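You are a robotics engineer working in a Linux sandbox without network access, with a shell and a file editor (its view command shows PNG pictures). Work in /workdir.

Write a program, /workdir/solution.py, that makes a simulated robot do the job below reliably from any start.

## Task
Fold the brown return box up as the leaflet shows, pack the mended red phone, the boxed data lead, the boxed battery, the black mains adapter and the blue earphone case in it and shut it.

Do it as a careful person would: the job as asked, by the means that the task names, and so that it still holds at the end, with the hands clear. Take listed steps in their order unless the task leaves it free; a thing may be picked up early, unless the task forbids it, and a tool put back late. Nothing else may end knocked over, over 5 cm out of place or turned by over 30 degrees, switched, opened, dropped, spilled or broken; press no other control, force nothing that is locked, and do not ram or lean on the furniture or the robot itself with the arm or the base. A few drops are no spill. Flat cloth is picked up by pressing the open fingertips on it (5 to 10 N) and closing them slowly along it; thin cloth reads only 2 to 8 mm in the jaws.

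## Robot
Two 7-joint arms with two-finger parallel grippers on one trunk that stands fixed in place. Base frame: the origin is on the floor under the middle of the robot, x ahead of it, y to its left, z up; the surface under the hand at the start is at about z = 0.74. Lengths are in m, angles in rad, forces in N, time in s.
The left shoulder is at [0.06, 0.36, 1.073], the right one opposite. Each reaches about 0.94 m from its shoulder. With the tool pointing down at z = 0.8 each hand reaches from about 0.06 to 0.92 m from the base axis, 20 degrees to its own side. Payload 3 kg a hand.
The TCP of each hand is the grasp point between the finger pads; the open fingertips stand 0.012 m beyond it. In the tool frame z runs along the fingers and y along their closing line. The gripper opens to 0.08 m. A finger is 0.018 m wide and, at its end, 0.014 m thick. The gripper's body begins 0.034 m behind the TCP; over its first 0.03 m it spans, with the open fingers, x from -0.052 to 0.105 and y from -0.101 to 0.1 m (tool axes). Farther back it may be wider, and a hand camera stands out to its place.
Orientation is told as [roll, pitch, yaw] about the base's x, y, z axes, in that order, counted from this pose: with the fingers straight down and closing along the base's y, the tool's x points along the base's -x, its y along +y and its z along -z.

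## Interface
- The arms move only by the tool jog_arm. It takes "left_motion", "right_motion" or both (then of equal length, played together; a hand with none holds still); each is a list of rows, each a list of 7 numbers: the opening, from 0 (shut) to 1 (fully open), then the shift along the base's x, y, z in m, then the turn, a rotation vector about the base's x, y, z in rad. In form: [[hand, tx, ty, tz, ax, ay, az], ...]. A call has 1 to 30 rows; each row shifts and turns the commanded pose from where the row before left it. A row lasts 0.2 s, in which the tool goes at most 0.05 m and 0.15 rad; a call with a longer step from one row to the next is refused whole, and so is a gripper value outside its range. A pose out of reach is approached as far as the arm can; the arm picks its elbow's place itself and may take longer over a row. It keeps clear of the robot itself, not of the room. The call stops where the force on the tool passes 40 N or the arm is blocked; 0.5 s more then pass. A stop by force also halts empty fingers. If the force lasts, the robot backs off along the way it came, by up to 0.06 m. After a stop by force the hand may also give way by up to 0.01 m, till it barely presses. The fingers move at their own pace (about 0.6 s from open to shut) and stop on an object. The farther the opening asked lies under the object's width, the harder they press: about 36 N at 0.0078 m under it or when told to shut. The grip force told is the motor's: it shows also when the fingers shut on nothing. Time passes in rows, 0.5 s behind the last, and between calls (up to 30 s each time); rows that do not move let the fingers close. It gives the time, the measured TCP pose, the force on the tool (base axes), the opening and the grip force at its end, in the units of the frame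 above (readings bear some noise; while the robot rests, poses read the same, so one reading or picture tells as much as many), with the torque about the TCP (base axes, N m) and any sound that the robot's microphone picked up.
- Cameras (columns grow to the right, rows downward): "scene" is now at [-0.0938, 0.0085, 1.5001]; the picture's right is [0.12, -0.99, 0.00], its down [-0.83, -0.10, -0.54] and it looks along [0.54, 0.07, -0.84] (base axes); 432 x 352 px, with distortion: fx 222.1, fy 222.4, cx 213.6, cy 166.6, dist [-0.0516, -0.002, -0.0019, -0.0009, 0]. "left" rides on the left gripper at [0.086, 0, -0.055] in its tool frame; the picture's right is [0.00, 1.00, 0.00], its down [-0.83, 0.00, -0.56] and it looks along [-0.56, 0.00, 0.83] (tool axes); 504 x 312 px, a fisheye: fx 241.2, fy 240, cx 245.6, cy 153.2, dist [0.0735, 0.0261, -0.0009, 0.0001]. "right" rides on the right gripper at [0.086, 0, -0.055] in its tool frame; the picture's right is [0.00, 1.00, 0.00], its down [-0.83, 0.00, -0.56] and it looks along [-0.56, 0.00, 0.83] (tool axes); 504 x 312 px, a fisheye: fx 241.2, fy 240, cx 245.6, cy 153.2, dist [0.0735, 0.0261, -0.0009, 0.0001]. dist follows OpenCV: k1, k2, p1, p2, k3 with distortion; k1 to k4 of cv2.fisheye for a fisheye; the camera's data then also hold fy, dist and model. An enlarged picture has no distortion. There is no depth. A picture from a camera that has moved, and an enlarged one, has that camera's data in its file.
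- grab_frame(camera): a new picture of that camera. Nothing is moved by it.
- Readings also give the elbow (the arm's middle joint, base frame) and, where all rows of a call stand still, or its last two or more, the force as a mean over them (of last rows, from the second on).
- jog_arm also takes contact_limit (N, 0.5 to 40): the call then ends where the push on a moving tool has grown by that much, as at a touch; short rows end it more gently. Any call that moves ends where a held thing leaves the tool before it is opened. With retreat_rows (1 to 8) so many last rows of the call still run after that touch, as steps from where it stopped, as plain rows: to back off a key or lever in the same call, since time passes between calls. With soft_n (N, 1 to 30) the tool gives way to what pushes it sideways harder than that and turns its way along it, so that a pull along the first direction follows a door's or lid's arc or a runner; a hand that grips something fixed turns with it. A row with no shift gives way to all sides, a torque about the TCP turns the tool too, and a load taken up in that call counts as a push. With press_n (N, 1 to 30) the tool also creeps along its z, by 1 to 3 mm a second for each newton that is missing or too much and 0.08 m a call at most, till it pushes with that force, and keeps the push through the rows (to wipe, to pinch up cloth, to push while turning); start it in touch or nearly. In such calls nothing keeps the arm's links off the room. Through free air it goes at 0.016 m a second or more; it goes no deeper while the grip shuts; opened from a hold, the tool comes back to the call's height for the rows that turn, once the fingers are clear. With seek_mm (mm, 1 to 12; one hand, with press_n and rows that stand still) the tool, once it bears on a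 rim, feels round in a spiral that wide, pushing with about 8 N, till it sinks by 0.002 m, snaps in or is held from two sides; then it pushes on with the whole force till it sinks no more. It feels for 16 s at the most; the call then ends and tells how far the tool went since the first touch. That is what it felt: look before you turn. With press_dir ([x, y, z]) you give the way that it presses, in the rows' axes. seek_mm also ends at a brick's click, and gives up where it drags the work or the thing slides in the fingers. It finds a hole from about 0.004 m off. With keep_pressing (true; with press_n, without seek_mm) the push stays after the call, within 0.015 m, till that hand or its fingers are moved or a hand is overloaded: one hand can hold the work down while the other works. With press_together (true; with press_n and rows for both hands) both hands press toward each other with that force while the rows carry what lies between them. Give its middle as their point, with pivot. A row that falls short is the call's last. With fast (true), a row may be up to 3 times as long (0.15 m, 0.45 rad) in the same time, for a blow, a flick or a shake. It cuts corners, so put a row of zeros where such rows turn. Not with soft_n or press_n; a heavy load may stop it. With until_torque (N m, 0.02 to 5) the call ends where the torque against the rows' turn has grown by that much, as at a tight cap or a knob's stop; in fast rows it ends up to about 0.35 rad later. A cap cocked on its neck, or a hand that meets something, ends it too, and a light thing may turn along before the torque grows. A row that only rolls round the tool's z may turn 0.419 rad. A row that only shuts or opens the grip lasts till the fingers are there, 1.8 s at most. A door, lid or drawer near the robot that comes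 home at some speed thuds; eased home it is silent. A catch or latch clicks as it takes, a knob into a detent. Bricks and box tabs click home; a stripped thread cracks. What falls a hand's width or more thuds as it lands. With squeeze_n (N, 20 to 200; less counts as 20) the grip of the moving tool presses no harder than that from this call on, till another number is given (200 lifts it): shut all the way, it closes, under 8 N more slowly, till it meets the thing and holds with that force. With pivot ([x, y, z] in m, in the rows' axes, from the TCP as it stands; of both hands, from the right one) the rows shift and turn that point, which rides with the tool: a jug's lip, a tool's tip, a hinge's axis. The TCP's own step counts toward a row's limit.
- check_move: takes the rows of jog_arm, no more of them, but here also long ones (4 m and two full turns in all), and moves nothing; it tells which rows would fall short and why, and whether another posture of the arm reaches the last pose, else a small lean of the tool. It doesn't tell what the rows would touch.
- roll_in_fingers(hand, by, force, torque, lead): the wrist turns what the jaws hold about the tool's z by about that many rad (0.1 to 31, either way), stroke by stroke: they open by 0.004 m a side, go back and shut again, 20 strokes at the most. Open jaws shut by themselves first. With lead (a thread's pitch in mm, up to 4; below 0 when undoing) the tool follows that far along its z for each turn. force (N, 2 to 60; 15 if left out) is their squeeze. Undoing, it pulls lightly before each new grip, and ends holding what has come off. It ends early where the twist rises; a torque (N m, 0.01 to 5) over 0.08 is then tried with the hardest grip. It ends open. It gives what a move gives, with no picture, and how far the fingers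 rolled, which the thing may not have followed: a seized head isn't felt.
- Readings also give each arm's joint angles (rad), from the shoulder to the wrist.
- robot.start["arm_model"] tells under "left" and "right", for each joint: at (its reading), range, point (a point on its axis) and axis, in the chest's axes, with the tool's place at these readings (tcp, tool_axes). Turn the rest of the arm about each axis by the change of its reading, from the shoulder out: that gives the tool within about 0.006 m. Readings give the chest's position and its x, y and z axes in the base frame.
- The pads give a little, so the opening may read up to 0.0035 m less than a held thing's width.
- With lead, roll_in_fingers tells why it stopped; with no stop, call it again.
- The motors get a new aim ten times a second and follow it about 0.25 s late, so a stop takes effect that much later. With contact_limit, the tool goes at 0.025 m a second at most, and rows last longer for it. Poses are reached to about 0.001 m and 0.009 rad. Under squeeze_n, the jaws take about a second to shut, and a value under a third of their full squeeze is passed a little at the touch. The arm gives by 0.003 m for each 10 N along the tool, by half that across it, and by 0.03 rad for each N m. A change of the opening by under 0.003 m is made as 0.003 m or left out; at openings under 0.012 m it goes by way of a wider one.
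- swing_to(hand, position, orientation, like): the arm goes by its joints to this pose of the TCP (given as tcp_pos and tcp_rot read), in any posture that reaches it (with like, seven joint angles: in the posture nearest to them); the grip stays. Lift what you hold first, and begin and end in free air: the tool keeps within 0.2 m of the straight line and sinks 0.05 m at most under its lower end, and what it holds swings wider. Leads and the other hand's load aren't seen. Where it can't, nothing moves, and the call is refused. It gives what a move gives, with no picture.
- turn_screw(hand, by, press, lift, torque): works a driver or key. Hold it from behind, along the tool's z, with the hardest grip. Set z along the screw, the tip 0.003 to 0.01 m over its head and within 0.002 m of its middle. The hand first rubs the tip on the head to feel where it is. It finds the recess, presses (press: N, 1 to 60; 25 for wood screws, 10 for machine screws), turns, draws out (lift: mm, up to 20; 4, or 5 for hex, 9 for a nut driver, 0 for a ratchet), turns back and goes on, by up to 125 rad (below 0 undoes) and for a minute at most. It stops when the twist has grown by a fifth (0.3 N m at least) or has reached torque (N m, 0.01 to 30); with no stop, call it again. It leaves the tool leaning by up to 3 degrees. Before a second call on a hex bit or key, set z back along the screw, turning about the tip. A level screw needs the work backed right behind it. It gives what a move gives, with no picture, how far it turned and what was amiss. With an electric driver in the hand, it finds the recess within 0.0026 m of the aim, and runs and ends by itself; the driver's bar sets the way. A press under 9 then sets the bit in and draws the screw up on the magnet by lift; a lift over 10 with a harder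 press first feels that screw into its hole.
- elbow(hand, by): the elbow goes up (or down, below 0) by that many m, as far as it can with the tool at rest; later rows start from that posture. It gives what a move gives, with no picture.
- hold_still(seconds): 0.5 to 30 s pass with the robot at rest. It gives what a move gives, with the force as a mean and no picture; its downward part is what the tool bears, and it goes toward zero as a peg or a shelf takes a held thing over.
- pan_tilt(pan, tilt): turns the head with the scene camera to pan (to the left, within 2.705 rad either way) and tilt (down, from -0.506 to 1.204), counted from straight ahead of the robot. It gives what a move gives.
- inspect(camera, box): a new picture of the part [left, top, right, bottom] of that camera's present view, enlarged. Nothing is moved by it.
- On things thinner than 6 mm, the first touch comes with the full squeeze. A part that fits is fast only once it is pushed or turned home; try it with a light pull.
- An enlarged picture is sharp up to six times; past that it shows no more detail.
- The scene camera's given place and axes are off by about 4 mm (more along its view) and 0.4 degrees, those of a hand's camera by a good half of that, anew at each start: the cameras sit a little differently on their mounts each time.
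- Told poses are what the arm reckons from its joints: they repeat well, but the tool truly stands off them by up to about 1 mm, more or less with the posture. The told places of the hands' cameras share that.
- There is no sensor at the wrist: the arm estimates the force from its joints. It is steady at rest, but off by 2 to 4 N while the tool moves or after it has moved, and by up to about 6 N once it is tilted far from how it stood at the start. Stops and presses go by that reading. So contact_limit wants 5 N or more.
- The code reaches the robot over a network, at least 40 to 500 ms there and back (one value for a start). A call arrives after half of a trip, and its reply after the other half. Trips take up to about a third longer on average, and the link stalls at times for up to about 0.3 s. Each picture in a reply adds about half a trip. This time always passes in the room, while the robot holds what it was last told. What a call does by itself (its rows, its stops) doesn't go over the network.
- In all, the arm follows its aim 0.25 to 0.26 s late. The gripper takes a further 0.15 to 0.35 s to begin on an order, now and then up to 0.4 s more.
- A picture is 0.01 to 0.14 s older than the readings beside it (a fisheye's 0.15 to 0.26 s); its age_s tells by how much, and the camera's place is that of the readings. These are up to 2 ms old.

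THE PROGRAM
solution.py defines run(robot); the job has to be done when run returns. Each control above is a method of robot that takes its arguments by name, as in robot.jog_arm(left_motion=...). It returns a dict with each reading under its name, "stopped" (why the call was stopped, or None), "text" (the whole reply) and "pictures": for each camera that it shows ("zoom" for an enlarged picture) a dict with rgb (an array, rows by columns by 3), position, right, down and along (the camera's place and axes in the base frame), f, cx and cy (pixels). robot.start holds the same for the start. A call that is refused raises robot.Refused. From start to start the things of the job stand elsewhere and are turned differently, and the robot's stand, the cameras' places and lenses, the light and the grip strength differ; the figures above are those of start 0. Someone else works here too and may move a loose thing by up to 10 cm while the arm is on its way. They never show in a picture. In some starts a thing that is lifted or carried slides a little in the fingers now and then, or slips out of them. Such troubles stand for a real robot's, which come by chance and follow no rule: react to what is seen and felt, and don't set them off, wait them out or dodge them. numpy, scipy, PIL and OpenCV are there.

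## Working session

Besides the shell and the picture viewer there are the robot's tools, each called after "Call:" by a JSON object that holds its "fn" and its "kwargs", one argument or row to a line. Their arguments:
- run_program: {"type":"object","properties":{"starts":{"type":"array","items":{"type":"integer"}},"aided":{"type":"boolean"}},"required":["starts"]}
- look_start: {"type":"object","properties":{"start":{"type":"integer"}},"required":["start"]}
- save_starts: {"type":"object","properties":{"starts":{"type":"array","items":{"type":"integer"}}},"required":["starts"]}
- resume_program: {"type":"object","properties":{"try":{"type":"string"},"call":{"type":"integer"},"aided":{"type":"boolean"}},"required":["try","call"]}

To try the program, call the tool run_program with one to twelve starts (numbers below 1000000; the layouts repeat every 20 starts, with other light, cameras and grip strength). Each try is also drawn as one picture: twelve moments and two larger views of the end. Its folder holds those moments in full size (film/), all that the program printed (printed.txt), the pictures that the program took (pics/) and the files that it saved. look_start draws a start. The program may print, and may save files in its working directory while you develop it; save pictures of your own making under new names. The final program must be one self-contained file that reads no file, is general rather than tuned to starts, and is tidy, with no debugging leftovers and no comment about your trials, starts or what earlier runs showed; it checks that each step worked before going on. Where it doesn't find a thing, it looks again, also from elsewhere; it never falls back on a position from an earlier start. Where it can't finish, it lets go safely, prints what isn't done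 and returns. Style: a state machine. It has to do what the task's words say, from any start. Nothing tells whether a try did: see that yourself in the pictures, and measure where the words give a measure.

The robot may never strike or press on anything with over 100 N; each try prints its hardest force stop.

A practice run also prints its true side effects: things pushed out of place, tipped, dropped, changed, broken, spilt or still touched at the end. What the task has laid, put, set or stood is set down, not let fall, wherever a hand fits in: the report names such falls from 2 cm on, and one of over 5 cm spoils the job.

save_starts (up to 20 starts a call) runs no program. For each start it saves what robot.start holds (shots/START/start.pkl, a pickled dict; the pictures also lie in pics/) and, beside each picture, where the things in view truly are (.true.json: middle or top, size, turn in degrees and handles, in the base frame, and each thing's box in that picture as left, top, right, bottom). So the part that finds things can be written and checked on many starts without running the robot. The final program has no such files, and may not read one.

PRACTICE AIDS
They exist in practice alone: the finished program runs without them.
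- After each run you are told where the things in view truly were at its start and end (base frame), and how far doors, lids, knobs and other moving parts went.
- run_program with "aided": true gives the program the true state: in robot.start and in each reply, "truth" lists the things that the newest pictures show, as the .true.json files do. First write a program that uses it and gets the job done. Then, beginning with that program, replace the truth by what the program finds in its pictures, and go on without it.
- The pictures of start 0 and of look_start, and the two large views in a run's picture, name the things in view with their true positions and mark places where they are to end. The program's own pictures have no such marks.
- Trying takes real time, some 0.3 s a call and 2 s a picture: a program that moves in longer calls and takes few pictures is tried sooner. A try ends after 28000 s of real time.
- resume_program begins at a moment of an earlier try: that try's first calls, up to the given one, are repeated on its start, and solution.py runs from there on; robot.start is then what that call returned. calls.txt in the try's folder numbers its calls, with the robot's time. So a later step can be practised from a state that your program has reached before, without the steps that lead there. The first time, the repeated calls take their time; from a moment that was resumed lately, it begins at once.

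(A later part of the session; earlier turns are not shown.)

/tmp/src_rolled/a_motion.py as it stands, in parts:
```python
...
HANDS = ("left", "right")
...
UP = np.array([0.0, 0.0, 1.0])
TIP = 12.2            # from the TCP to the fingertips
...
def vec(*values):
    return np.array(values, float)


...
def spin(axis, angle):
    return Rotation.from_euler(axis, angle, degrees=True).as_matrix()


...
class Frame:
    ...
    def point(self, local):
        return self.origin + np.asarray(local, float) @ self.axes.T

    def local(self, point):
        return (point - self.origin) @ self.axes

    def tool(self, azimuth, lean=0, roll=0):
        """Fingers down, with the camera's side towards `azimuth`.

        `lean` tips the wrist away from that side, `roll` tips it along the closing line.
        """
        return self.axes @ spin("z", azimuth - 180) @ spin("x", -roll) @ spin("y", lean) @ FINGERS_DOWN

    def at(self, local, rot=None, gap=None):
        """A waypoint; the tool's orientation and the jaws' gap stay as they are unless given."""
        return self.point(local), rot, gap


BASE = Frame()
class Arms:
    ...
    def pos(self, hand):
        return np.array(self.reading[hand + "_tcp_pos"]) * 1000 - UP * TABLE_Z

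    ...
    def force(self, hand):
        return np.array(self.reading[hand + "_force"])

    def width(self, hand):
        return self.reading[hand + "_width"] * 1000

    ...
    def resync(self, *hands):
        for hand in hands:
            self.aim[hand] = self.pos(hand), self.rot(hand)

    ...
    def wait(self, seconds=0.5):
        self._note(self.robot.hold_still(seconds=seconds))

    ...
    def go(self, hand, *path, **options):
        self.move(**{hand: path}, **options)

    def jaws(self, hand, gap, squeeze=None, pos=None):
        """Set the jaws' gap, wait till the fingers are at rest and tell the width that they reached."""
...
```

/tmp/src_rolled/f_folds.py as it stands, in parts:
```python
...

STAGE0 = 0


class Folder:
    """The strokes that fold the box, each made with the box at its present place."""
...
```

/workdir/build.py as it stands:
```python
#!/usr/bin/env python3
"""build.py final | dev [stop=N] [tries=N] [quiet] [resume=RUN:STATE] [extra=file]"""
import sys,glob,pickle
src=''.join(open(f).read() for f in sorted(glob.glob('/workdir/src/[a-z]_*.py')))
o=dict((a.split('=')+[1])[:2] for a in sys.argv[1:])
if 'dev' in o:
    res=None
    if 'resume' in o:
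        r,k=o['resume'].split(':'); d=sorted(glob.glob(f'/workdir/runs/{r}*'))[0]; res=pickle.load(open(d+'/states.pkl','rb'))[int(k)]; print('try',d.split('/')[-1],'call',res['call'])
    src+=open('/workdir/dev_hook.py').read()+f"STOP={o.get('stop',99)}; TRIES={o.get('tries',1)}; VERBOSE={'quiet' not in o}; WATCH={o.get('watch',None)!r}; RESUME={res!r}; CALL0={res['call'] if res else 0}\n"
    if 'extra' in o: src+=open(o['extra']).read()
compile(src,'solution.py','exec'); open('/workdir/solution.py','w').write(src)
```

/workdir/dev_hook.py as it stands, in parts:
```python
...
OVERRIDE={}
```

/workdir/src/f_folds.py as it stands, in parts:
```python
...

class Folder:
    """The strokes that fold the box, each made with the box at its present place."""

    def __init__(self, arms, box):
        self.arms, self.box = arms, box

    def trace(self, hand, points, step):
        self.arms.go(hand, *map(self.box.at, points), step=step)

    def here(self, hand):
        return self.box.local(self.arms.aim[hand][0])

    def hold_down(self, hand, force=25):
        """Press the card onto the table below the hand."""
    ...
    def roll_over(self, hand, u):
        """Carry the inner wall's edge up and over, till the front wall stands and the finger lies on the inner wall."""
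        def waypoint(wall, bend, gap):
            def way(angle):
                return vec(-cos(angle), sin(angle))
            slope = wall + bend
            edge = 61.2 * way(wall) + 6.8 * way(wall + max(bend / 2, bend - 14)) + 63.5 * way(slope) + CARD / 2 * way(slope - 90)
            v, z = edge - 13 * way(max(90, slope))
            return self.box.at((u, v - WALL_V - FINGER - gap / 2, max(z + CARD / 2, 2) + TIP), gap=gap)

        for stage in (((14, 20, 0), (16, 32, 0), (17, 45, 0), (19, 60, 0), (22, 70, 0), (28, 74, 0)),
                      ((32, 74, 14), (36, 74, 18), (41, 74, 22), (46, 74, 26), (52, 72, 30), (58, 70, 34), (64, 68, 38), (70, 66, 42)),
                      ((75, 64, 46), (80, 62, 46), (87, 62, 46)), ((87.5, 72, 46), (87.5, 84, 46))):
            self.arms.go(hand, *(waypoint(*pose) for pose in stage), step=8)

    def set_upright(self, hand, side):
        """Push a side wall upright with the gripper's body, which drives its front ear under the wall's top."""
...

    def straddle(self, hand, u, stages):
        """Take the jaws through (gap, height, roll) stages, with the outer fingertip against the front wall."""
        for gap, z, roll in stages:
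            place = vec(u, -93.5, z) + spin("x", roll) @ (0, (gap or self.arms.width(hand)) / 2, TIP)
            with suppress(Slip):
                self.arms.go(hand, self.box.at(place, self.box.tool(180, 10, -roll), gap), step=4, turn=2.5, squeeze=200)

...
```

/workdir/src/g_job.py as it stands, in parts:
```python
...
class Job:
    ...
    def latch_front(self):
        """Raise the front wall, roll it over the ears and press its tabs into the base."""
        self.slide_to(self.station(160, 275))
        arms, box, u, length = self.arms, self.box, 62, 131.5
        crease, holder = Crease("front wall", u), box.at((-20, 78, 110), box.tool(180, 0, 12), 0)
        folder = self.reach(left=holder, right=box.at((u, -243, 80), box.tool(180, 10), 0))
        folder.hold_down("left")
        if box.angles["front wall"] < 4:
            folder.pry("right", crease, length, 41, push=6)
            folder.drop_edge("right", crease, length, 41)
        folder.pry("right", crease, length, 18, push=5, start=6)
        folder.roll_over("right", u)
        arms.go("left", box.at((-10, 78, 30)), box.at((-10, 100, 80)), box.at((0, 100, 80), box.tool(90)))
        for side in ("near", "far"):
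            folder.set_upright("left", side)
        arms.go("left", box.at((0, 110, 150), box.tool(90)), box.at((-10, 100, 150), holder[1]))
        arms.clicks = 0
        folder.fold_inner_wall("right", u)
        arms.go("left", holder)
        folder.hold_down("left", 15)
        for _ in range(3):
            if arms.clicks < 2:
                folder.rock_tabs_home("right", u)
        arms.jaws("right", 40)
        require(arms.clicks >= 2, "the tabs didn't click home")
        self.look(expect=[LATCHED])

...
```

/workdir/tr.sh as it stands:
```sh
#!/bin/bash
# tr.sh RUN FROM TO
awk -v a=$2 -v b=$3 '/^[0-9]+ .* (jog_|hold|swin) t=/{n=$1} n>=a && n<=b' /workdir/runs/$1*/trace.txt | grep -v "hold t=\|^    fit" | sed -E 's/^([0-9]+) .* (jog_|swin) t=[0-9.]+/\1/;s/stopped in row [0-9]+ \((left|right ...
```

View /workdir/v/m.png

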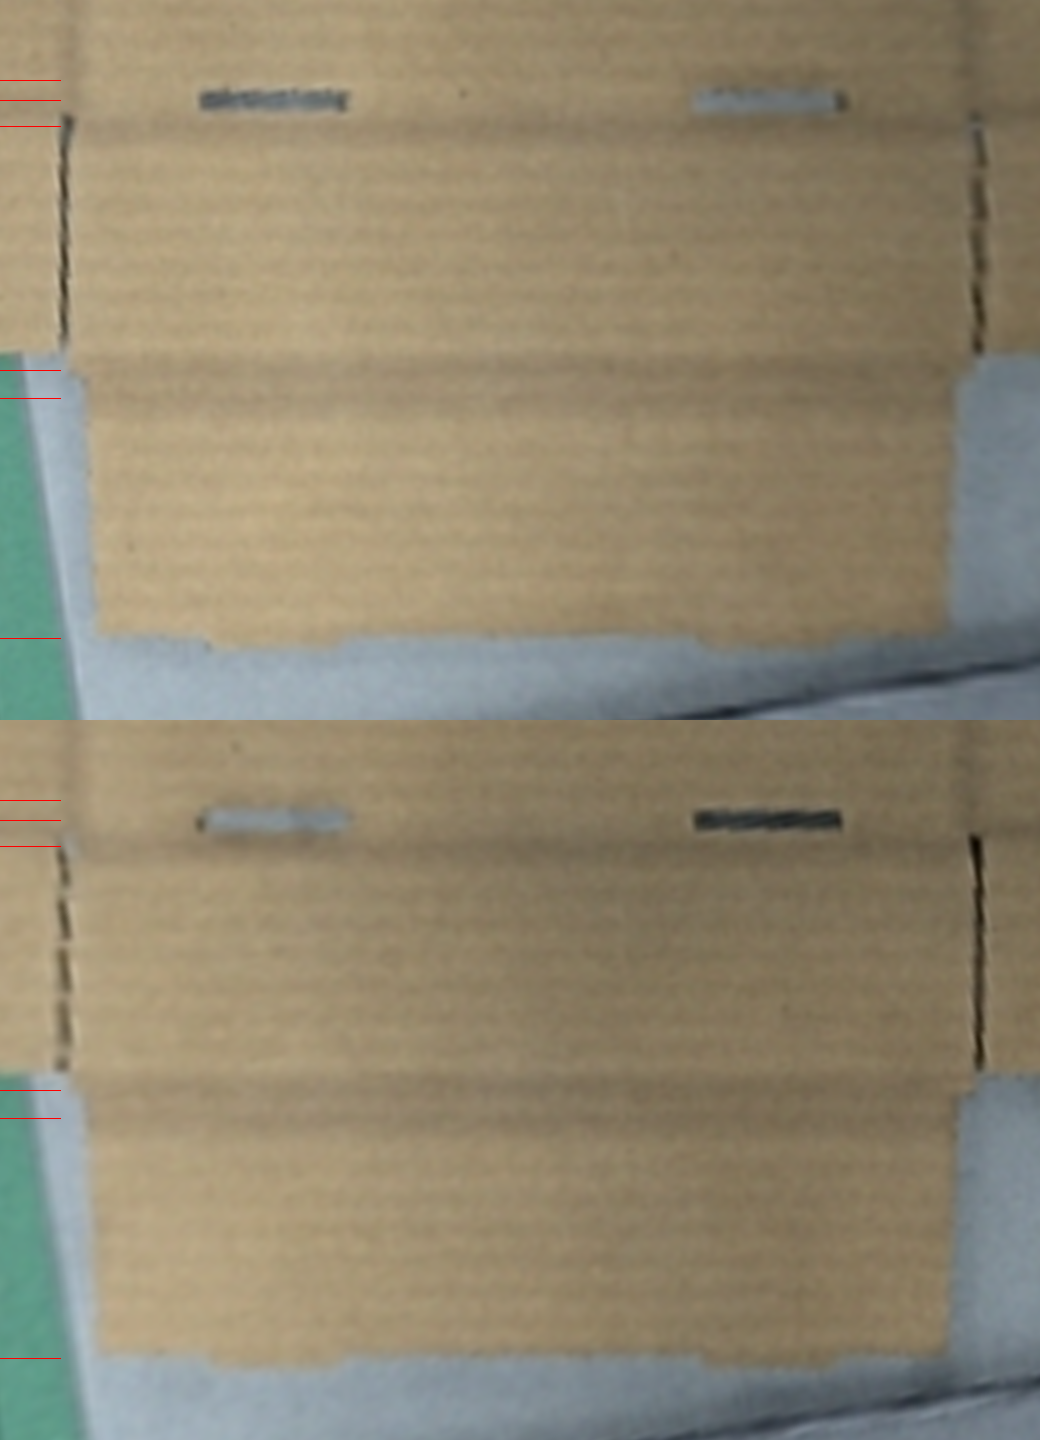

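```bash
cd /workdir; grep -E "^(23[3-9]|24[0-7]) " runs/078*/trace.txt | cut -c1-330; grep -h -o "w[0-9.]* [a-z(].*" runs/06[6-9]*/trace.txt runs/07*/trace.txt | grep -v " r\[" | sed -E 's/^w[0-9.]* //; s/[0-9.]+/N/g' | sort | uniq -c | sort -rn | head -20
```

```text
233 roll the front jog_ t=497.2 r[ 64.4 -86.3 34.9] F[-11.8 -6.6 29.3] w11.9
235 roll the front jog_ t=499.3 r[ 65. -85.5 35.2] F[-0.8 3.3 3. ] w13.4
237 roll the front hold t=500.7 l[-22. 77.3 51.5] F[-1.5 1. 1.2] w0.0 r[ 65. -85.5 35.3] F[-1. 3.2 3.2] w13.4
238 roll the front jog_ t=502.6 r[ 65.4 -86.5 35.1] F[0.3 3.4 0.5] w9.2 stopped in row 1 (right hand): the held thing left the tool; the commanded pose is now the measured one
240 roll the front hold t=503.9 l[-22. 77.3 51.5] F[-1.5 1. 1.2] w0.0 r[ 65.4 -86.5 35.1] F[-0.4 2.9 0. ] w9.2
241 roll the front jog_ t=505.3 r[ 65.6 -86.3 35.5] F[-0.9 2. 0.3] w12.2
243 roll the front hold t=506.6 l[-22. 77.3 51.5] F[-1.5 1.1 1.3] w0.0 r[ 65.5 -86.3 35.5] F[-1. 2.4 0.3] w12.2
244 roll the front jog_ t=508.4 r[ 65.6 -86.1 35.5] F[-1. 1.8 -0.3] w9.0
246 roll the front hold t=509.8 l[-22. 77.3 51.5] F[-1.4 1. 1.3] w0.0 r[ 65.6 -86.1 35.5] F[-0.9 1.7 -0.3] w9.0
247 roll the front jog_ t=511.2 r[ 65.6 -85.8 36.4] F[-1. 2.8 0.8] w40.2
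      5 the me
      4 stopped in row N (right hand): the held thing left the tool; the commanded pose is now the measured one
      4 heard: click, click
      3 the mea
      3 stopped in row N (right hand): the force on the tool passed its limit at N N (the readings are from after the stop); the commanded pose is now the measured one
      3 stopped in row N (left hand): the force on the tool passed its limit at N N (the readings are from after the stop); the commanded pose is now the measured one
```

```bash
cd /workdir; cat > x1.py <<'E'
def _o(job,robot):
    arms,box,u=job.arms,job.box,62
    arms.resync(*HANDS); arms.gap={'left':0,'right':0}
    with suppress(Slip): arms.go('right',(None,None,16))
    arms.resync('right')
    v=-93.5+2.4
    def rock(roll,gap=0,z=26,**k):
        place = vec(u, v, z) + spin("x", roll) @ (0, 4.5, TIP)
        with suppress(Slip): arms.go('right', box.at(place, box.tool(180, 10, -roll), gap), step=4, turn=2, **k)
    rock(0,16)
    rock(0,0,squeeze=50)
    for roll in (-5,-9,-13,-17,-21):
        rock(roll)
        if arms.clicks>=2: break
    rock(-8); rock(0)
    with suppress(Slip): arms.go('right',(None,None,40))
OVERRIDE[7]=_o
E
./build.py dev resume=069_start9:7 watch=roll stop=8 extra=x1.py
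```

```text
try 069_start9 call 211
```

Call:
{"fn": "resume_program", "kwargs": {
  "try": "069_start9",
  "call": 282,
  "aided": true
}}

```text
start 9: the program ran to its end; ended at 495 s after 15 calls; force stops 1, the hardest at 40 N; side effects: return box is still touched; return box front is still touched; return box inner is still touched; return box roll is still touched; picture: runs/079_start9/film.png
truly, at the start (base frame, m): brown return box middle [0.426, 0.219, 0.741], turned -9.0 degrees; mended red phone middle [0.326, -0.093, 0.752], turned -90.0 degrees; brown return box inside top [0.427, 0.22, 0.743], turned -9.0 degrees; boxed data lead middle [0.401, -0.075, 0.752], turned -90.0 degrees; boxed battery middle [0.475, -0.113, 0.752], turned -90.0 degrees; black mains adapter middle [0.546, -0.069, 0.754], turned -90.0 degrees; blue earphone case middle [0.596, -0.131, 0.753], turned -90.0 degrees; box leaflet middle [0.774, 0.215, 0.873], turned -86.0 degrees; white charging lead middle [0.567, -0.21, 0.742]; black charging lead middle [0.567, -0.334, 0.742]; wide plug middle [0.667, -0.236, 0.744], turned -90.0 degrees; brown return box right back ear middle [0.586, 0.311, 0.741], turned to 0.0 degrees (shut 90.0, open 0.0); round pin plug middle [0.67, -0.308, 0.744], turned -90.0 degrees; brown return box right side middle [0.567, 0.195, 0.741], turned to 0.0 degrees (shut 90.0, open 0.0); small flat plug middle [0.666, -0.184, 0.744], turned -90.0 degrees; wide plug middle [0.667, -0.36, 0.744], turned -90.0 degrees
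truly, at the end (base frame, m): brown return box middle [0.511, 0.256, 0.743], turned 0.0 degrees; mended red phone middle [0.326, -0.093, 0.752], turned -90.0 degrees; brown return box inside top [0.511, 0.258, 0.744], turned 0.0 degrees; boxed data lead middle [0.401, -0.075, 0.752], turned -90.0 degrees; boxed battery middle [0.475, -0.113, 0.752], turned -90.0 degrees; black mains adapter middle [0.546, -0.069, 0.754], turned -90.0 degrees; blue earphone case middle [0.596, -0.131, 0.753], turned -90.0 degrees; brown return box back wall middle [0.512, 0.379, 0.741], turned to 0.7 degrees (shut 90.0, open 0.0); brown return box left back ear middle [0.428, 0.346, 0.773], turned to 88.7 degrees (shut 90.0, open 0.0); brown return box inner wall middle [0.511, 0.172, 0.778], turned to 119.0 degrees (shut 90.0, open 0.0); brown return box front wall middle [0.51, 0.165, 0.774], turned to 90.4 degrees (shut 90.0, open 0.0); brown return box wall top middle [0.51, 0.169, 0.806], turned to 60.6 degrees (shut 90.0, open 0.0); brown return box right side middle [0.624, 0.256, 0.773], turned to 88.0 degrees (shut 90.0, open 0.0); brown return box right back ear middle [0.595, 0.346, 0.773], turned to 87.8 degrees (shut 90.0, open 0.0); brown return box left side middle [0.398, 0.257, 0.773], turned to 88.0 degrees (shut 90.0, open 0.0); brown return box left front ear middle [0.427, 0.169, 0.775], turned to 90.0 degrees (shut 90.0, open 0.0)
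truly, parts that move: brown return box right back ear turns from 90 (shut) to 0 (open) degrees: 0 at the start, 0 to 87.8 on the way, 87.8 at the end; brown return box right side turns from 90 (shut) to 0 (open) degrees: 0 at the start, 0 to 88 on the way, 88 at the end; brown return box back wall turns from 90 (shut) to 0 (open) degrees: 0.4 at the start, 0 to 0.7 on the way, 0.7 at the end; brown return box inner wall turns from 90 (shut) to 0 (open) degrees: 118.3 at the start, 117.5 to 120.9 on the way, 119 at the end; brown return box front wall turns from 90 (shut) to 0 (open) degrees: 90.4 at the start, 90.1 to 90.4 on the way, 90.4 at the end; brown return box left back ear turns from 90 (shut) to 0 (open) degrees: 88.8 at the start, 88.7 to 88.8 on the way, 88.7 at the end; brown return box wall top turns from 90 (shut) to 0 (open) degrees: 61.4 at the start, 56.4 to 61.4 on the way, 60.6 at the end; brown return box left side turns from 90 (shut) to 0 (open) degrees: 88 at the start, 87.8 to 88 on the way, 88 at the end
7 roll the front wall over @211
!! 7 roll the front wall over @225: stopped in row 3 (left hand): the force on the tool passed its limit at 40 N (the readings are from after the stop); the commanded pose is now the mea
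   q [-0.354, 0.433, 0.38, 2.581, 0.318, 0.154, -0.314] [0.394, 1.536, 1.218, 0.73, -1.229, 1.621, 1.086]
   {'lbe': 88.7, 'iw': 119.0, 'fw': 90.4, 'wt': 60.6, 'rs': 88.0, 'rbe': 87.8, 'ls': 88.0, 'lfe': 90.0}
end state 7/18 calls 226 clock 494.3 real 38
```

```bash
cd /workdir; ./tr.sh 079 211 380 150
```

```text
212 r[61.2 -85.2 37.9] F[-0.3 4.7 -1.8] w16.0
       fw=90.1 iw=117.5 lfe=89.7 ls=87.8 rs=87.8 wt=56.4 box -0.3 2.4 -0.2
216 r[62.4 -87.8 36.3] F[-3. 6.3 -0.5] w16.2
       fw=90.3 iw=119.5 lfe=89.9 ls=87.8 rs=87.8 wt=57.5 box -0.3 2.4 -0.2
218 r[61.9 -87.3 36.1] F[-5.1 7.2 0.6] w9.0
       fw=90.4 iw=120.9 lfe=90.0 ls=87.9 rs=87.9 wt=58.6 box -0.3 2.4 -0.2
220 r[62.4 -86.8 37.6] F[-5.7 3. 2.7] w10.1
       fw=90.4 iw=119.3 lfe=90.0 ls=87.9 rs=87.9 wt=60.2 box -0.3 2.4 -0.2
222 r[63.5 -85.8 37.4] F[-4.7 1.5 4.] w11.3
       fw=90.4 iw=118.7 lfe=90.0 ls=87.9 rs=87.9 wt=60.9 box -0.3 2.4 -0.8
224 r[66.4 -83.1 37.9] F[-0.5 1.5 2.4] w12.0 the force on the tool passed its limit at 40 N 
       fw=90.4 iw=119.0 lfe=90.0 ls=88.0 rs=88.0 wt=60.6 box 3.7 4.4 -0.8
!! 7 roll the front wall over @225: the force on the tool passed its limit at 40 N 
```

```bash
cd /workdir; cat > x1.py <<'E'
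def _o(job,robot):
    arms,box,u=job.arms,job.box,62
    arms.resync(*HANDS); arms.gap={'left':0,'right':0}
    arms.go('left',box.at(box.local(arms.pos('left'))+40*UP))
    with suppress(Slip): arms.go('right',(None,None,16))
    arms.resync('right')
    arms.go('right',box.at((u,-87,39),box.tool(180,10)),turn=1.7)
    with suppress(Slip): arms.go('right',(None,None,8.8),squeeze=20)
    arms.wait()
    rest=arms.force('right')
    for k in range(12):
        f=arms.force('right')-rest
        with suppress(Slip): arms.go('right',BASE.at(arms.aim['right'][0]+f*(1,1,0)/5-2*UP),step=2)
        if arms.force('right')[2]>33 or arms.clicks>=2: break
    arms.wait(2)
    with suppress(Slip): arms.go('right',(None,None,40))
OVERRIDE[7]=_o
E
./build.py dev resume=069_start9:7 watch=roll stop=8 extra=x1.py
```

```text
try 069_start9 call 211
```

Call:
{"fn": "resume_program", "kwargs": {
  "try": "069_start9",
  "call": 282,
  "aided": true
}}

```text
start 9: the program ran to its end; ended at 504 s after 32 calls; force stops 0; side effects: return box front is still touched; return box inner is still touched; return box roll is still touched; picture: runs/080_start9/film.png
truly, at the start (base frame, m): brown return box middle [0.426, 0.219, 0.741], turned -9.0 degrees; mended red phone middle [0.326, -0.093, 0.752], turned -90.0 degrees; brown return box inside top [0.427, 0.22, 0.743], turned -9.0 degrees; boxed data lead middle [0.401, -0.075, 0.752], turned -90.0 degrees; boxed battery middle [0.475, -0.113, 0.752], turned -90.0 degrees; black mains adapter middle [0.546, -0.069, 0.754], turned -90.0 degrees; blue earphone case middle [0.596, -0.131, 0.753], turned -90.0 degrees; box leaflet middle [0.774, 0.215, 0.873], turned -86.0 degrees; white charging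 lead middle [0.567, -0.21, 0.742]; black charging lead middle [0.567, -0.334, 0.742]; wide plug middle [0.667, -0.236, 0.744], turned -90.0 degrees; brown return box right back ear middle [0.586, 0.311, 0.741], turned to 0.0 degrees (shut 90.0, open 0.0); round pin plug middle [0.67, -0.308, 0.744], turned -90.0 degrees; brown return box right side middle [0.567, 0.195, 0.741], turned to 0.0 degrees (shut 90.0, open 0.0); small flat plug middle [0.666, -0.184, 0.744], turned -90.0 degrees; wide plug middle [0.667, -0.36, 0.744], turned -90.0 degrees
truly, at the end (base frame, m): brown return box middle [0.508, 0.255, 0.742], turned 0.0 degrees; mended red phone middle [0.326, -0.093, 0.752], turned -90.0 degrees; brown return box inside top [0.508, 0.256, 0.743], turned 0.0 degrees; boxed data lead middle [0.401, -0.075, 0.752], turned -90.0 degrees; boxed battery middle [0.475, -0.113, 0.752], turned -90.0 degrees; black mains adapter middle [0.546, -0.069, 0.754], turned -90.0 degrees; blue earphone case middle [0.596, -0.131, 0.753], turned -90.0 degrees; brown return box inner wall middle [0.507, 0.17, 0.775], turned to 111.3 degrees (shut 90.0, open 0.0); brown return box front wall middle [0.507, 0.163, 0.772], turned to 90.0 degrees (shut 90.0, open 0.0); brown return box left back ear middle [0.425, 0.344, 0.773], turned to 88.7 degrees (shut 90.0, open 0.0); brown return box wall top middle [0.507, 0.166, 0.804], turned to 67.4 degrees (shut 90.0, open 0.0); brown return box back wall middle [0.508, 0.377, 0.742], turned to -0.1 degrees (shut 90.0, open 0.0); brown return box right side middle [0.62, 0.254, 0.772], turned to 88.2 degrees (shut 90.0, open 0.0); brown return box right back ear middle [0.591, 0.343, 0.773], turned to 87.8 degrees (shut 90.0,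 open 0.0); brown return box left side middle [0.395, 0.255, 0.772], turned to 88.2 degrees (shut 90.0, open 0.0); brown return box left front ear middle [0.424, 0.167, 0.773], turned to 89.6 degrees (shut 90.0, open 0.0)
truly, parts that move: brown return box right back ear turns from 90 (shut) to 0 (open) degrees: 0 at the start, 0 to 87.8 on the way, 87.8 at the end; brown return box right side turns from 90 (shut) to 0 (open) degrees: 0 at the start, 0 to 88.2 on the way, 88.2 at the end; brown return box back wall turns from 90 (shut) to 0 (open) degrees: 0.4 at the start, -0.1 to 0.5 on the way, -0.1 at the end; brown return box inner wall turns from 90 (shut) to 0 (open) degrees: 118.3 at the start, 111.3 to 120.2 on the way, 111.3 at the end; brown return box front wall turns from 90 (shut) to 0 (open) degrees: 90.4 at the start, 89.9 to 90.4 on the way, 90 at the end; brown return box left back ear turns from 90 (shut) to 0 (open) degrees: 88.8 at the start, 88.7 to 88.8 on the way, 88.7 at the end; brown return box wall top turns from 90 (shut) to 0 (open) degrees: 61.4 at the start, 54.7 to 67.4 on the way, 67.4 at the end; brown return box left side turns from 90 (shut) to 0 (open) degrees: 88 at the start, 87.7 to 88.2 on the way, 88.2 at the end
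7 roll the front wall over @211
!! 7 roll the front wall over @242: a hand fell short of its aim
   q [-0.396, 0.318, 0.429, 2.611, 0.346, 0.248, -0.319] [0.513, 1.091, 0.398, 1.189, -0.283, 1.033, 0.888]
   {'iw': 111.5, 'fw': 90.0, 'lbe': 88.7, 'wt': 67.3, 'rs': 88.2, 'rbe': 87.8, 'ls': 88.2, 'lfe': 89.6}
end state 7/18 calls 243 clock 503.5 real 71
```

```bash
cd /workdir; ./tr.sh 080 211 380 150
```

```text
212 l[-22. 77.4 51.2] F[-1.4 1.8 1.] w0.0
       fw=90.4 iw=118.4 lfe=90.0 ls=88.0 rs=88.0 wt=61.2 box 0.7 1.4 -0.2
216 r[62.8 -88.3 36.] F[-0.7 -0.3 1.] w15.5
       fw=90.1 iw=117.8 lfe=89.8 ls=87.7 rs=87.7 wt=56.2 box 1.7 -0.6 -0.8
218 r[62. -86. 38.3] F[0.2 2.1 -1.7] w15.1
       fw=89.9 iw=116.2 lfe=89.6 ls=87.7 rs=87.7 wt=54.7 box 0.7 0.4 -0.8
220 r[62. -86.2 37.9] F[0.3 1.5 -1.] w9.9
       fw=90.4 iw=120.2 lfe=90.0 ls=87.8 rs=87.8 wt=57.6 box 0.7 2.4 -0.2
223 r[62.2 -86.2 37.1] F[-0.7 0.8 0.2] w9.8
       fw=90.4 iw=119.8 lfe=90.0 ls=87.8 rs=87.8 wt=58.4 box 0.7 2.4 -0.2
225 r[62.2 -86.2 36.9] F[0.2 0.9 3.] w9.7
       fw=90.4 iw=119.7 lfe=90.0 ls=87.8 rs=87.8 wt=58.8 box 0.7 2.4 -0.2
227 r[62.2 -86.4 36.7] F[-0.6 2. 5.8] w9.5
       fw=90.4 iw=119.4 lfe=90.0 ls=87.9 rs=87.9 wt=59.5 box 0.7 2.4 -0.2
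229 r[62.2 -86.5 36.] F[-0.9 -1.3 9.3] w9.4
       fw=90.4 iw=119.0 lfe=90.0 ls=87.9 rs=87.9 wt=59.9 box 0.7 2.4 -0.2
231 r[62.3 -86.5 35.9] F[-1.8 -0.6 12.9] w9.4
       fw=90.4 iw=118.7 lfe=90.0 ls=87.9 rs=87.9 wt=60.3 box 0.7 3.4 -0.2
233 r[62.4 -86.5 35.8] F[-0.7 -0.1 15.7] w9.4
       fw=90.4 iw=118.3 lfe=90.0 ls=88.0 rs=88.0 wt=60.7 box 0.7 3.4 -0.2
235 r[62.6 -86.5 35.6] F[-2.8 1.4 19.5] w9.5
       fw=90.3 iw=117.0 lfe=89.9 ls=88.0 rs=88.0 wt=62.0 box 0.7 3.4 -0.2
237 r[62.8 -86.4 35.4] F[-1.7 0.8 22.3] w9.7
       fw=90.2 iw=115.5 lfe=89.8 ls=88.0 rs=88.0 wt=63.4 box 0.7 3.4 -0.2
239 r[62.9 -86.3 35.2] F[-1.2 0.2 25.1] w9.8
       fw=90.1 iw=113.4 lfe=89.7 ls=88.1 rs=88.1 wt=65.4 box 0.7 3.4 -0.2
241 r[63. -86.3 35.] F[-2.3 -0.9 27.3] w9.9
       fw=90.0 iw=111.7 lfe=89.6 ls=88.2 rs=88.2 wt=67.1 box 0.7 3.4 -0.2
!! 7 roll the front wall over @242: a hand fell short of its aim
```

```bash
cd /workdir; python3 - <<'E'
p='src/f_folds.py'; s=open(p).read()
s=s.replace("((75, 64, 46), (80, 62, 46), (87, 62, 46)), ((87.5, 72, 46), (87.5, 84, 46))):","((75, 64, 46), (80, 62, 46), (88, 62, 46)), ((90, 72, 46), (90, 81, 46)))[STAGE0:]:")
s=s.replace("class Folder:","STAGE0 = 0\n\n\nclass Folder:")
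a=s.index('    def straddle(')
s=s[:a]+'''    def seat_ears(self, hand, holder):
        """Get both front ears under the wall's top and flat against the front wall, which `holder` keeps up.

        The first side that stands gives the wall a stop; eased off that stop, the wall lets the ears spring to it.
        """
        self.set_upright(hand, "near")
        self.trace(holder, [self.here(holder) - (0, 3.5, 0)], 2)
        self.set_upright(hand, "far")
        self.set_upright(hand, "near")

    def straddle(self, hand, z, gap, slack=0, roll=0):
        """Set the jaws astride the front wall, the outer fingertip `slack` away from it at the height z."""
        place = vec(self.here(hand)[0], -93.5 - slack, z) + spin("x", roll) @ (0, (gap or self.arms.width(hand)) / 2, TIP)
        with suppress(Slip):
            self.arms.go(hand, self.box.at(place, self.box.tool(180, 10, -roll), gap), step=4, turn=1.7, squeeze=200)

    def fold_inner_wall(self, hand):
        """Slide the jaws down over the front wall and shut them, which folds the inner wall down."""
        for z, gap, slack in ((58, 46, 4), (47, 43, 2.5), (38, 36, 1), (30, 30, 0), (22, 36, 0), (22, 26, 0), (22, 0, -3)):
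            self.straddle(hand, z, gap, slack if gap else 3)
        self.arms.wait()
        self.straddle(hand, 22, 0)

    def rock_tabs_home(self, hand):
        """Rock the shut jaws: one way they work the inner wall upright, the other way they draw its tabs down."""
        for roll in (3, 6, 9, 12, 15, 0, -4, -7.5):
            if roll <= 9 or self.arms.width(hand) > 13:
                self.straddle(hand, 22, 0, roll=roll)
'''
s=s.replace("(22, 26, 0), (22, 0, -3)):\n            self.straddle(hand, z, gap, slack if gap else 3)","(22, 26, 0), (22, 0, 3)):\n            self.straddle(hand, z, gap, slack)")
open(p,'w').write(s)
p='src/g_job.py'; s=open(p).read()
s=s.replace('''        for side in ("near", "far"):
            folder.set_upright("left", side)
''','''        folder.seat_ears("left", "right")
''').replace('folder.fold_inner_wall("right", u)','folder.fold_inner_wall("right")').replace('folder.rock_tabs_home("right", u)','folder.rock_tabs_home("right")')
open(p,'w').write(s)
E
sed -n '/def latch_front/,/def crease_wing/p' src/g_job.py
cat > x1.py <<'E'
STAGE0=2
def _o(job,robot):
    arms,box,u=job.arms,job.box,62
    arms.resync(*HANDS); arms.gap={'left':0,'right':42}
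    arms.aim['right']=(arms.aim['right'][0],box.tool(180,10))
    arms.aim['left']=(box.point((-21,77.5,7.5)),box.tool(180,0,12))
    folder=Folder(arms,box)
    holder=box.at((-20, 78, 110), box.tool(180, 0, 12), 0)
    folder.roll_over("right",u)
    arms.go("left", box.at((-10, 78, 30)), box.at((-10, 100, 80)), box.at((0, 100, 80), box.tool(90)))
    folder.seat_ears("left","right")
    arms.go("left", box.at((0, 110, 150), box.tool(90)), box.at((-10, 100, 150), holder[1]))
    folder.fold_inner_wall("right")
    arms.go("left", holder)
    folder.hold_down("left", 15)
    for _ in range(2):
        if arms.clicks < 2:
            folder.rock_tabs_home("right")
    arms.jaws("right", 40)
OVERRIDE[7]=_o
E
./build.py dev resume=069_start9:7 watch=roll stop=8 extra=x1.py
```

```text
    def latch_front(self):
        """Raise the front wall, roll it over the ears and press its tabs into the base."""
        self.slide_to(self.station(160, 275))
        arms, box, u, length = self.arms, self.box, 62, 131.5
        crease, holder = Crease("front wall", u), box.at((-20, 78, 110), box.tool(180, 0, 12), 0)
        folder = self.reach(left=holder, right=box.at((u, -243, 80), box.tool(180, 10), 0))
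        folder.hold_down("left")
        if box.angles["front wall"] < 4:
            folder.pry("right", crease, length, 41, push=6)
            folder.drop_edge("right", crease, length, 41)
        folder.pry("right", crease, length, 18, push=5, start=6)
        folder.roll_over("right", u)
        arms.go("left", box.at((-10, 78, 30)), box.at((-10, 100, 80)), box.at((0, 100, 80), box.tool(90)))
        folder.seat_ears("left", "right")
        arms.go("left", box.at((0, 110, 150), box.tool(90)), box.at((-10, 100, 150), holder[1]))
        arms.clicks = 0
        folder.fold_inner_wall("right")
        arms.go("left", holder)
        folder.hold_down("left", 15)
        for _ in range(3):
            if arms.clicks < 2:
                folder.rock_tabs_home("right")
        arms.jaws("right", 40)
        require(arms.clicks >= 2, "the tabs didn't click home")
        self.look(expect=[LATCHED])

    def crease_wing(self, side):
try 069_start9 call 211
```

Call:
{"fn": "resume_program", "kwargs": {
  "try": "069_start9",
  "call": 249,
  "aided": true
}}

```text
start 9: the program ran to its end; ended at 504 s after 83 calls; force stops 0; side effects: return box is still touched; picture: runs/081_start9/film.png
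truly, at the start (base frame, m): brown return box middle [0.426, 0.219, 0.741], turned -9.0 degrees; mended red phone middle [0.326, -0.093, 0.752], turned -90.0 degrees; brown return box inside top [0.427, 0.22, 0.743], turned -9.0 degrees; boxed data lead middle [0.401, -0.075, 0.752], turned -90.0 degrees; boxed battery middle [0.475, -0.113, 0.752], turned -90.0 degrees; black mains adapter middle [0.546, -0.069, 0.754], turned -90.0 degrees; blue earphone case middle [0.596, -0.131, 0.753], turned -90.0 degrees; box leaflet middle [0.774, 0.215, 0.873], turned -86.0 degrees; white charging lead middle [0.567, -0.21, 0.742]; black charging lead middle [0.567, -0.334, 0.742]; wide plug middle [0.667, -0.236, 0.744], turned -90.0 degrees; brown return box right back ear middle [0.586, 0.311, 0.741], turned to 0.0 degrees (shut 90.0, open 0.0); round pin plug middle [0.67, -0.308, 0.744], turned -90.0 degrees; brown return box right side middle [0.567, 0.195, 0.741], turned to 0.0 degrees (shut 90.0, open 0.0); small flat plug middle [0.666, -0.184, 0.744], turned -90.0 degrees; wide plug middle [0.667, -0.36, 0.744], turned -90.0 degrees
truly, at the end (base frame, m): brown return box middle [0.508, 0.252, 0.741], turned 0.0 degrees; mended red phone middle [0.326, -0.093, 0.752], turned -90.0 degrees; brown return box inside top [0.508, 0.254, 0.743], turned 0.0 degrees; boxed data lead middle [0.401, -0.075, 0.752], turned -90.0 degrees; boxed battery middle [0.475, -0.113, 0.752], turned -90.0 degrees; black mains adapter middle [0.546, -0.069, 0.754], turned -90.0 degrees; blue earphone case middle [0.596, -0.131, 0.753], turned -90.0 degrees; brown return box right front ear middle [0.591, 0.164, 0.773], turned to 89.6 degrees (shut 90.0, open 0.0); brown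 return box back wall middle [0.507, 0.374, 0.741], turned to 0.0 degrees (shut 90.0, open 0.0); brown return box inner wall middle [0.508, 0.167, 0.773], turned to 97.5 degrees (shut 90.0, open 0.0); brown return box front wall middle [0.508, 0.16, 0.772], turned to 89.6 degrees (shut 90.0, open 0.0); brown return box left back ear middle [0.424, 0.341, 0.773], turned to 88.5 degrees (shut 90.0, open 0.0); brown return box wall top middle [0.508, 0.164, 0.803], turned to 81.8 degrees (shut 90.0, open 0.0); brown return box right side middle [0.62, 0.253, 0.772], turned to 88.9 degrees (shut 90.0, open 0.0); brown return box right back ear middle [0.59, 0.342, 0.773], turned to 87.8 degrees (shut 90.0, open 0.0); brown return box left side middle [0.395, 0.251, 0.772], turned to 88.9 degrees (shut 90.0, open 0.0)
truly, parts that move: brown return box right back ear turns from 90 (shut) to 0 (open) degrees: 0 at the start, 0 to 88.5 on the way, 87.8 at the end; brown return box right side turns from 90 (shut) to 0 (open) degrees: 0 at the start, 0 to 91.9 on the way, 88.9 at the end; brown return box back wall turns from 90 (shut) to 0 (open) degrees: 0 at the start, 0 to 0.2 on the way, 0 at the end; brown return box inner wall turns from 90 (shut) to 0 (open) degrees: 10 at the start, 10 to 110 on the way, 97.5 at the end; brown return box left back ear turns from 90 (shut) to 0 (open) degrees: 89 at the start, 88.5 to 89.7 on the way, 88.5 at the end; brown return box wall top turns from 90 (shut) to 0 (open) degrees: 50.4 at the start, 50.4 to 97.9 on the way, 81.8 at the end; brown return box right front ear turns from 90 (shut) to 0 (open) degrees: 89.1 at the start, 89.1 to 117.4 on the way, 89.6 at the end; brown return box front wall turns from 90 (shut) to 0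 (open) degrees: 72.3 at the start, 72.3 to 94.7 on the way, 89.6 at the end
7 roll the front wall over @211
end state 8/18 calls 294 clock 503.4 real 152
```

```bash
cd /workdir; ./tr.sh 081 211 380 150
```

```text
212 r[62.4 -81. 106.] F[-1.2 -0.6 2.8] w46.1
       fw=89.2 iw=10.0 ls=74.7 rfe=102.8 rs=74.5 wt=50.9 box -0.3 1.4 0.5
216 r[62.4 -68.9 91.6] F[-2.2 -0.1 10.3] w46.1
       fw=94.7 iw=18.1 ls=77.8 rfe=116.1 rs=77.7 wt=52.3 box -0.3 1.4 0.5
218 l[-2.1 100.3 80.2] F[2.5 1.2 0.1] w0.0
       fw=94.3 iw=19.5 ls=78.6 rfe=117.2 rs=78.5 wt=54.1 box -0.3 1.4 0.5
220 l[-7.8 89.6 48.3] F[1.2 -0.7 1.1] w0.0
       fw=94.2 iw=19.6 ls=78.8 rfe=117.4 rs=78.7 wt=54.6 box -0.3 1.4 0.5
222 l[0.1 90.2 42.5] F[0. 0. 4.6] w0.0
       fw=94.0 iw=19.6 ls=79.8 rfe=117.4 rs=78.8 wt=55.3 box -0.3 1.4 0.5
224 l[4.6 89.4 39.6] F[-2.8 1.2 7.4] w0.0
       fw=92.8 iw=19.7 ls=83.8 rfe=116.1 rs=78.9 wt=57.0 box -0.3 1.4 0.5
226 l[8.7 89.8 38.2] F[-4.9 1.1 10.2] w0.0
       fw=91.8 iw=19.8 ls=86.0 rfe=115.1 rs=79.0 wt=58.2 box -0.3 1.4 -0.2
228 l[-1.7 90.4 62.7] F[0. 1. 0.] w0.0
       fw=92.6 iw=19.6 ls=83.2 rfe=117.0 rs=79.7 wt=58.8 box -0.3 1.4 -0.2
230 r[62.7 -72.5 88.3] F[-1. 3.7 4.7] w46.6
       fw=90.7 iw=19.6 ls=81.8 rfe=114.1 rs=79.2 wt=59.8 box -0.3 1.4 -0.2
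232 l[4.5 89.7 48.4] F[-0.9 1.6 1.2] w0.0
       fw=90.4 iw=19.6 ls=81.9 rfe=113.9 rs=79.2 wt=60.2 box -0.3 1.4 -0.2
234 l[-3.5 90.4 43.] F[1.5 1.4 3.1] w0.0
       fw=90.3 iw=19.6 ls=82.0 rfe=107.1 rs=81.5 wt=60.7 box -0.3 1.4 -0.2
236 l[-10. 89.9 39.7] F[1.4 0.7 4.5] w0.0
       fw=90.1 iw=19.6 ls=82.1 rfe=90.8 rs=87.6 wt=61.2 box -0.3 1.4 -0.2
238 l[-14.1 89.9 37.3] F[-0.5 1.2 6.5] w0.0
       fw=90.0 iw=19.6 ls=82.2 rfe=89.6 rs=91.9 wt=61.5 box -0.3 1.4 -0.2
240 l[-1.3 90. 63.4] F[2. 2.5 0.1] w0.0
       fw=89.9 iw=19.6 ls=82.3 rfe=89.6 rs=87.9 wt=62.0 box -0.3 1.4 -0.2
242 l[-7.9 90.3 48.5] F[2.4 2.8 -0.5] w0.0
       fw=89.8 iw=18.9 ls=82.4 rfe=89.7 rs=87.9 wt=62.8 box -0.3 1.4 -0.2
244 l[0.8 89.9 41.9] F[2.1 -0. 0.9] w0.0
       fw=89.7 iw=18.7 ls=82.5 rfe=89.6 rs=88.0 wt=63.1 box -0.3 1.4 -0.2
246 l[6.9 90. 39.] F[2. 1. 4.6] w0.0
       fw=89.7 iw=18.7 ls=87.2 rfe=89.6 rs=88.0 wt=63.5 box -0.3 1.4 -0.2
248 l[11.7 90.1 36.9] F[1.5 0.6 6.7] w0.0
       fw=89.6 iw=18.5 ls=91.9 rfe=89.6 rs=88.0 wt=63.8 box -0.3 1.4 -0.2
250 l[-1.7 89.9 62.9] F[-0.1 1.7 0.4] w0.0
       fw=89.2 iw=18.4 ls=87.7 rfe=89.5 rs=87.7 wt=64.8 box -0.3 1.4 -0.2
252 l[-11.7 99.9 150.1] F[2.3 0.9 -1.1] w0.0
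       fw=89.0 iw=17.0 lfe=90.2 rfe=90.2 rs=87.3 wt=66.1 box -0.3 1.4 0.5
254 r[62.7 -72.9 71.8] F[-3.5 0.8 5.2] w46.3
       fw=89.0 iw=18.9 lfe=90.7 rfe=90.7 rs=88.4 wt=82.8 box -0.3 1.4 0.5
256 r[62.6 -73.1 60.8] F[-2.3 0.9 5.7] w43.3
       fw=89.6 iw=20.7 lfe=91.4 rfe=91.4 rs=90.1 wt=96.3 box -0.3 1.4 -0.2
258 r[63.2 -75.1 52.5] F[-0.9 1.8 6.5] w36.5
       fw=89.9 iw=33.1 lfe=91.3 rfe=91.3 rs=90.2 wt=97.8 box -0.3 0.4 -0.2
260 r[63.7 -77.4 45.4] F[-2.5 1.4 8.3] w30.4
       fw=90.2 iw=47.3 lfe=91.0 rfe=91.0 rs=90.2 wt=97.9 box 0.7 0.4 0.5
262 r[63.3 -74.8 34.6] F[-1.4 2.7 5.2] w36.5
       fw=90.3 iw=49.2 lfe=90.5 rfe=90.6 rs=90.2 wt=97.7 box 0.7 0.4 0.5
264 r[62.6 -79.8 34.] F[-0.3 4. 2.] w26.5
       fw=90.3 iw=59.8 lfe=89.8 rfe=89.8 rs=90.1 wt=97.6 box -0.3 0.4 0.5
266 r[62.7 -83. 34.] F[-3.5 1.5 3.] w21.6
       fw=89.1 iw=71.8 lfe=89.6 rfe=89.6 rs=89.3 wt=91.3 box -0.3 0.4 -0.2
269 r[62.8 -83.1 34.] F[-3.1 1.3 3.] w21.3
       fw=89.3 iw=73.6 lfe=89.6 rfe=89.6 rs=89.2 wt=89.9 box -0.3 0.4 -0.2
271 l[-22.4 77.7 110.6] F[1.8 0.5 0.6] w0.0
       fw=89.4 iw=75.2 ls=89.1 rfe=89.8 rs=89.1 wt=88.7 box -0.3 0.4 -0.2
273 l[-22.1 77.8 22.7] F[1.9 1.7 -0.2] w0.0
       fw=89.5 iw=77.4 ls=89.0 rfe=89.9 rs=89.0 wt=87.0 box -0.3 0.4 -0.2
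275 l[-21.9 77.5 16.7] F[-1.5 0.5 10.5] w0.0
       fw=90.1 iw=83.4 ls=88.8 rfe=90.7 rs=88.8 wt=82.3 box -0.3 0.4 -0.2
277 l[-21.9 77.5 16.7] F[0.6 0.7 10.5] w0.0
       fw=90.1 iw=84.0 ls=88.8 rfe=90.7 rs=88.8 wt=81.9 box -0.3 0.4 -0.2
279 l[-22. 77.5 16.4] F[-0.1 0.5 13.2] w0.0
       fw=90.2 iw=84.6 ls=88.8 rfe=90.7 rs=88.8 wt=81.4 box -0.3 0.4 -0.2
281 r[63.2 -85.9 34.4] F[1.4 -0.7 3.1] w15.4
       fw=89.2 iw=94.3 ls=88.4 rfe=89.5 rs=88.4 wt=76.2 box -0.3 0.4 -0.2
283 r[63.1 -87.2 34.6] F[1.5 2.5 1.8] w13.2
       fw=89.5 iw=102.0 ls=88.3 rfe=89.6 rs=88.3 wt=71.8 box -0.3 0.4 -0.2
285 r[63. -88.7 34.5] F[3.5 4.5 0.8] w11.3
       fw=89.9 iw=110.0 ls=88.3 rfe=89.6 rs=88.3 wt=70.0 box -0.3 0.4 -0.2
287 r[62.9 -88.5 34.] F[-1.1 -0.1 1.8] w9.4 heard: click, click
       fw=89.9 iw=100.2 ls=88.7 rfe=89.7 rs=88.7 wt=80.1 box -0.3 0.4 -0.2
289 r[63.1 -88.2 34.4] F[-3.1 -3.1 3.6] w9.5
       fw=90.4 iw=99.5 ls=88.9 rfe=90.0 rs=88.9 wt=80.9 box -0.3 0.4 -0.2
291 r[63.3 -87.5 34.6] F[-1.9 -5. 4.4] w10.5
       fw=90.4 iw=98.2 ls=88.9 rfe=90.0 rs=88.9 wt=82.2 box -0.3 0.4 -0.2
293 r[63.1 -87.3 34.4] F[-0.8 2.1 0.] w40.0
       fw=89.6 iw=97.5 ls=88.9 rfe=89.6 rs=88.9 wt=81.8 box 0.7 0.4 0.5
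```

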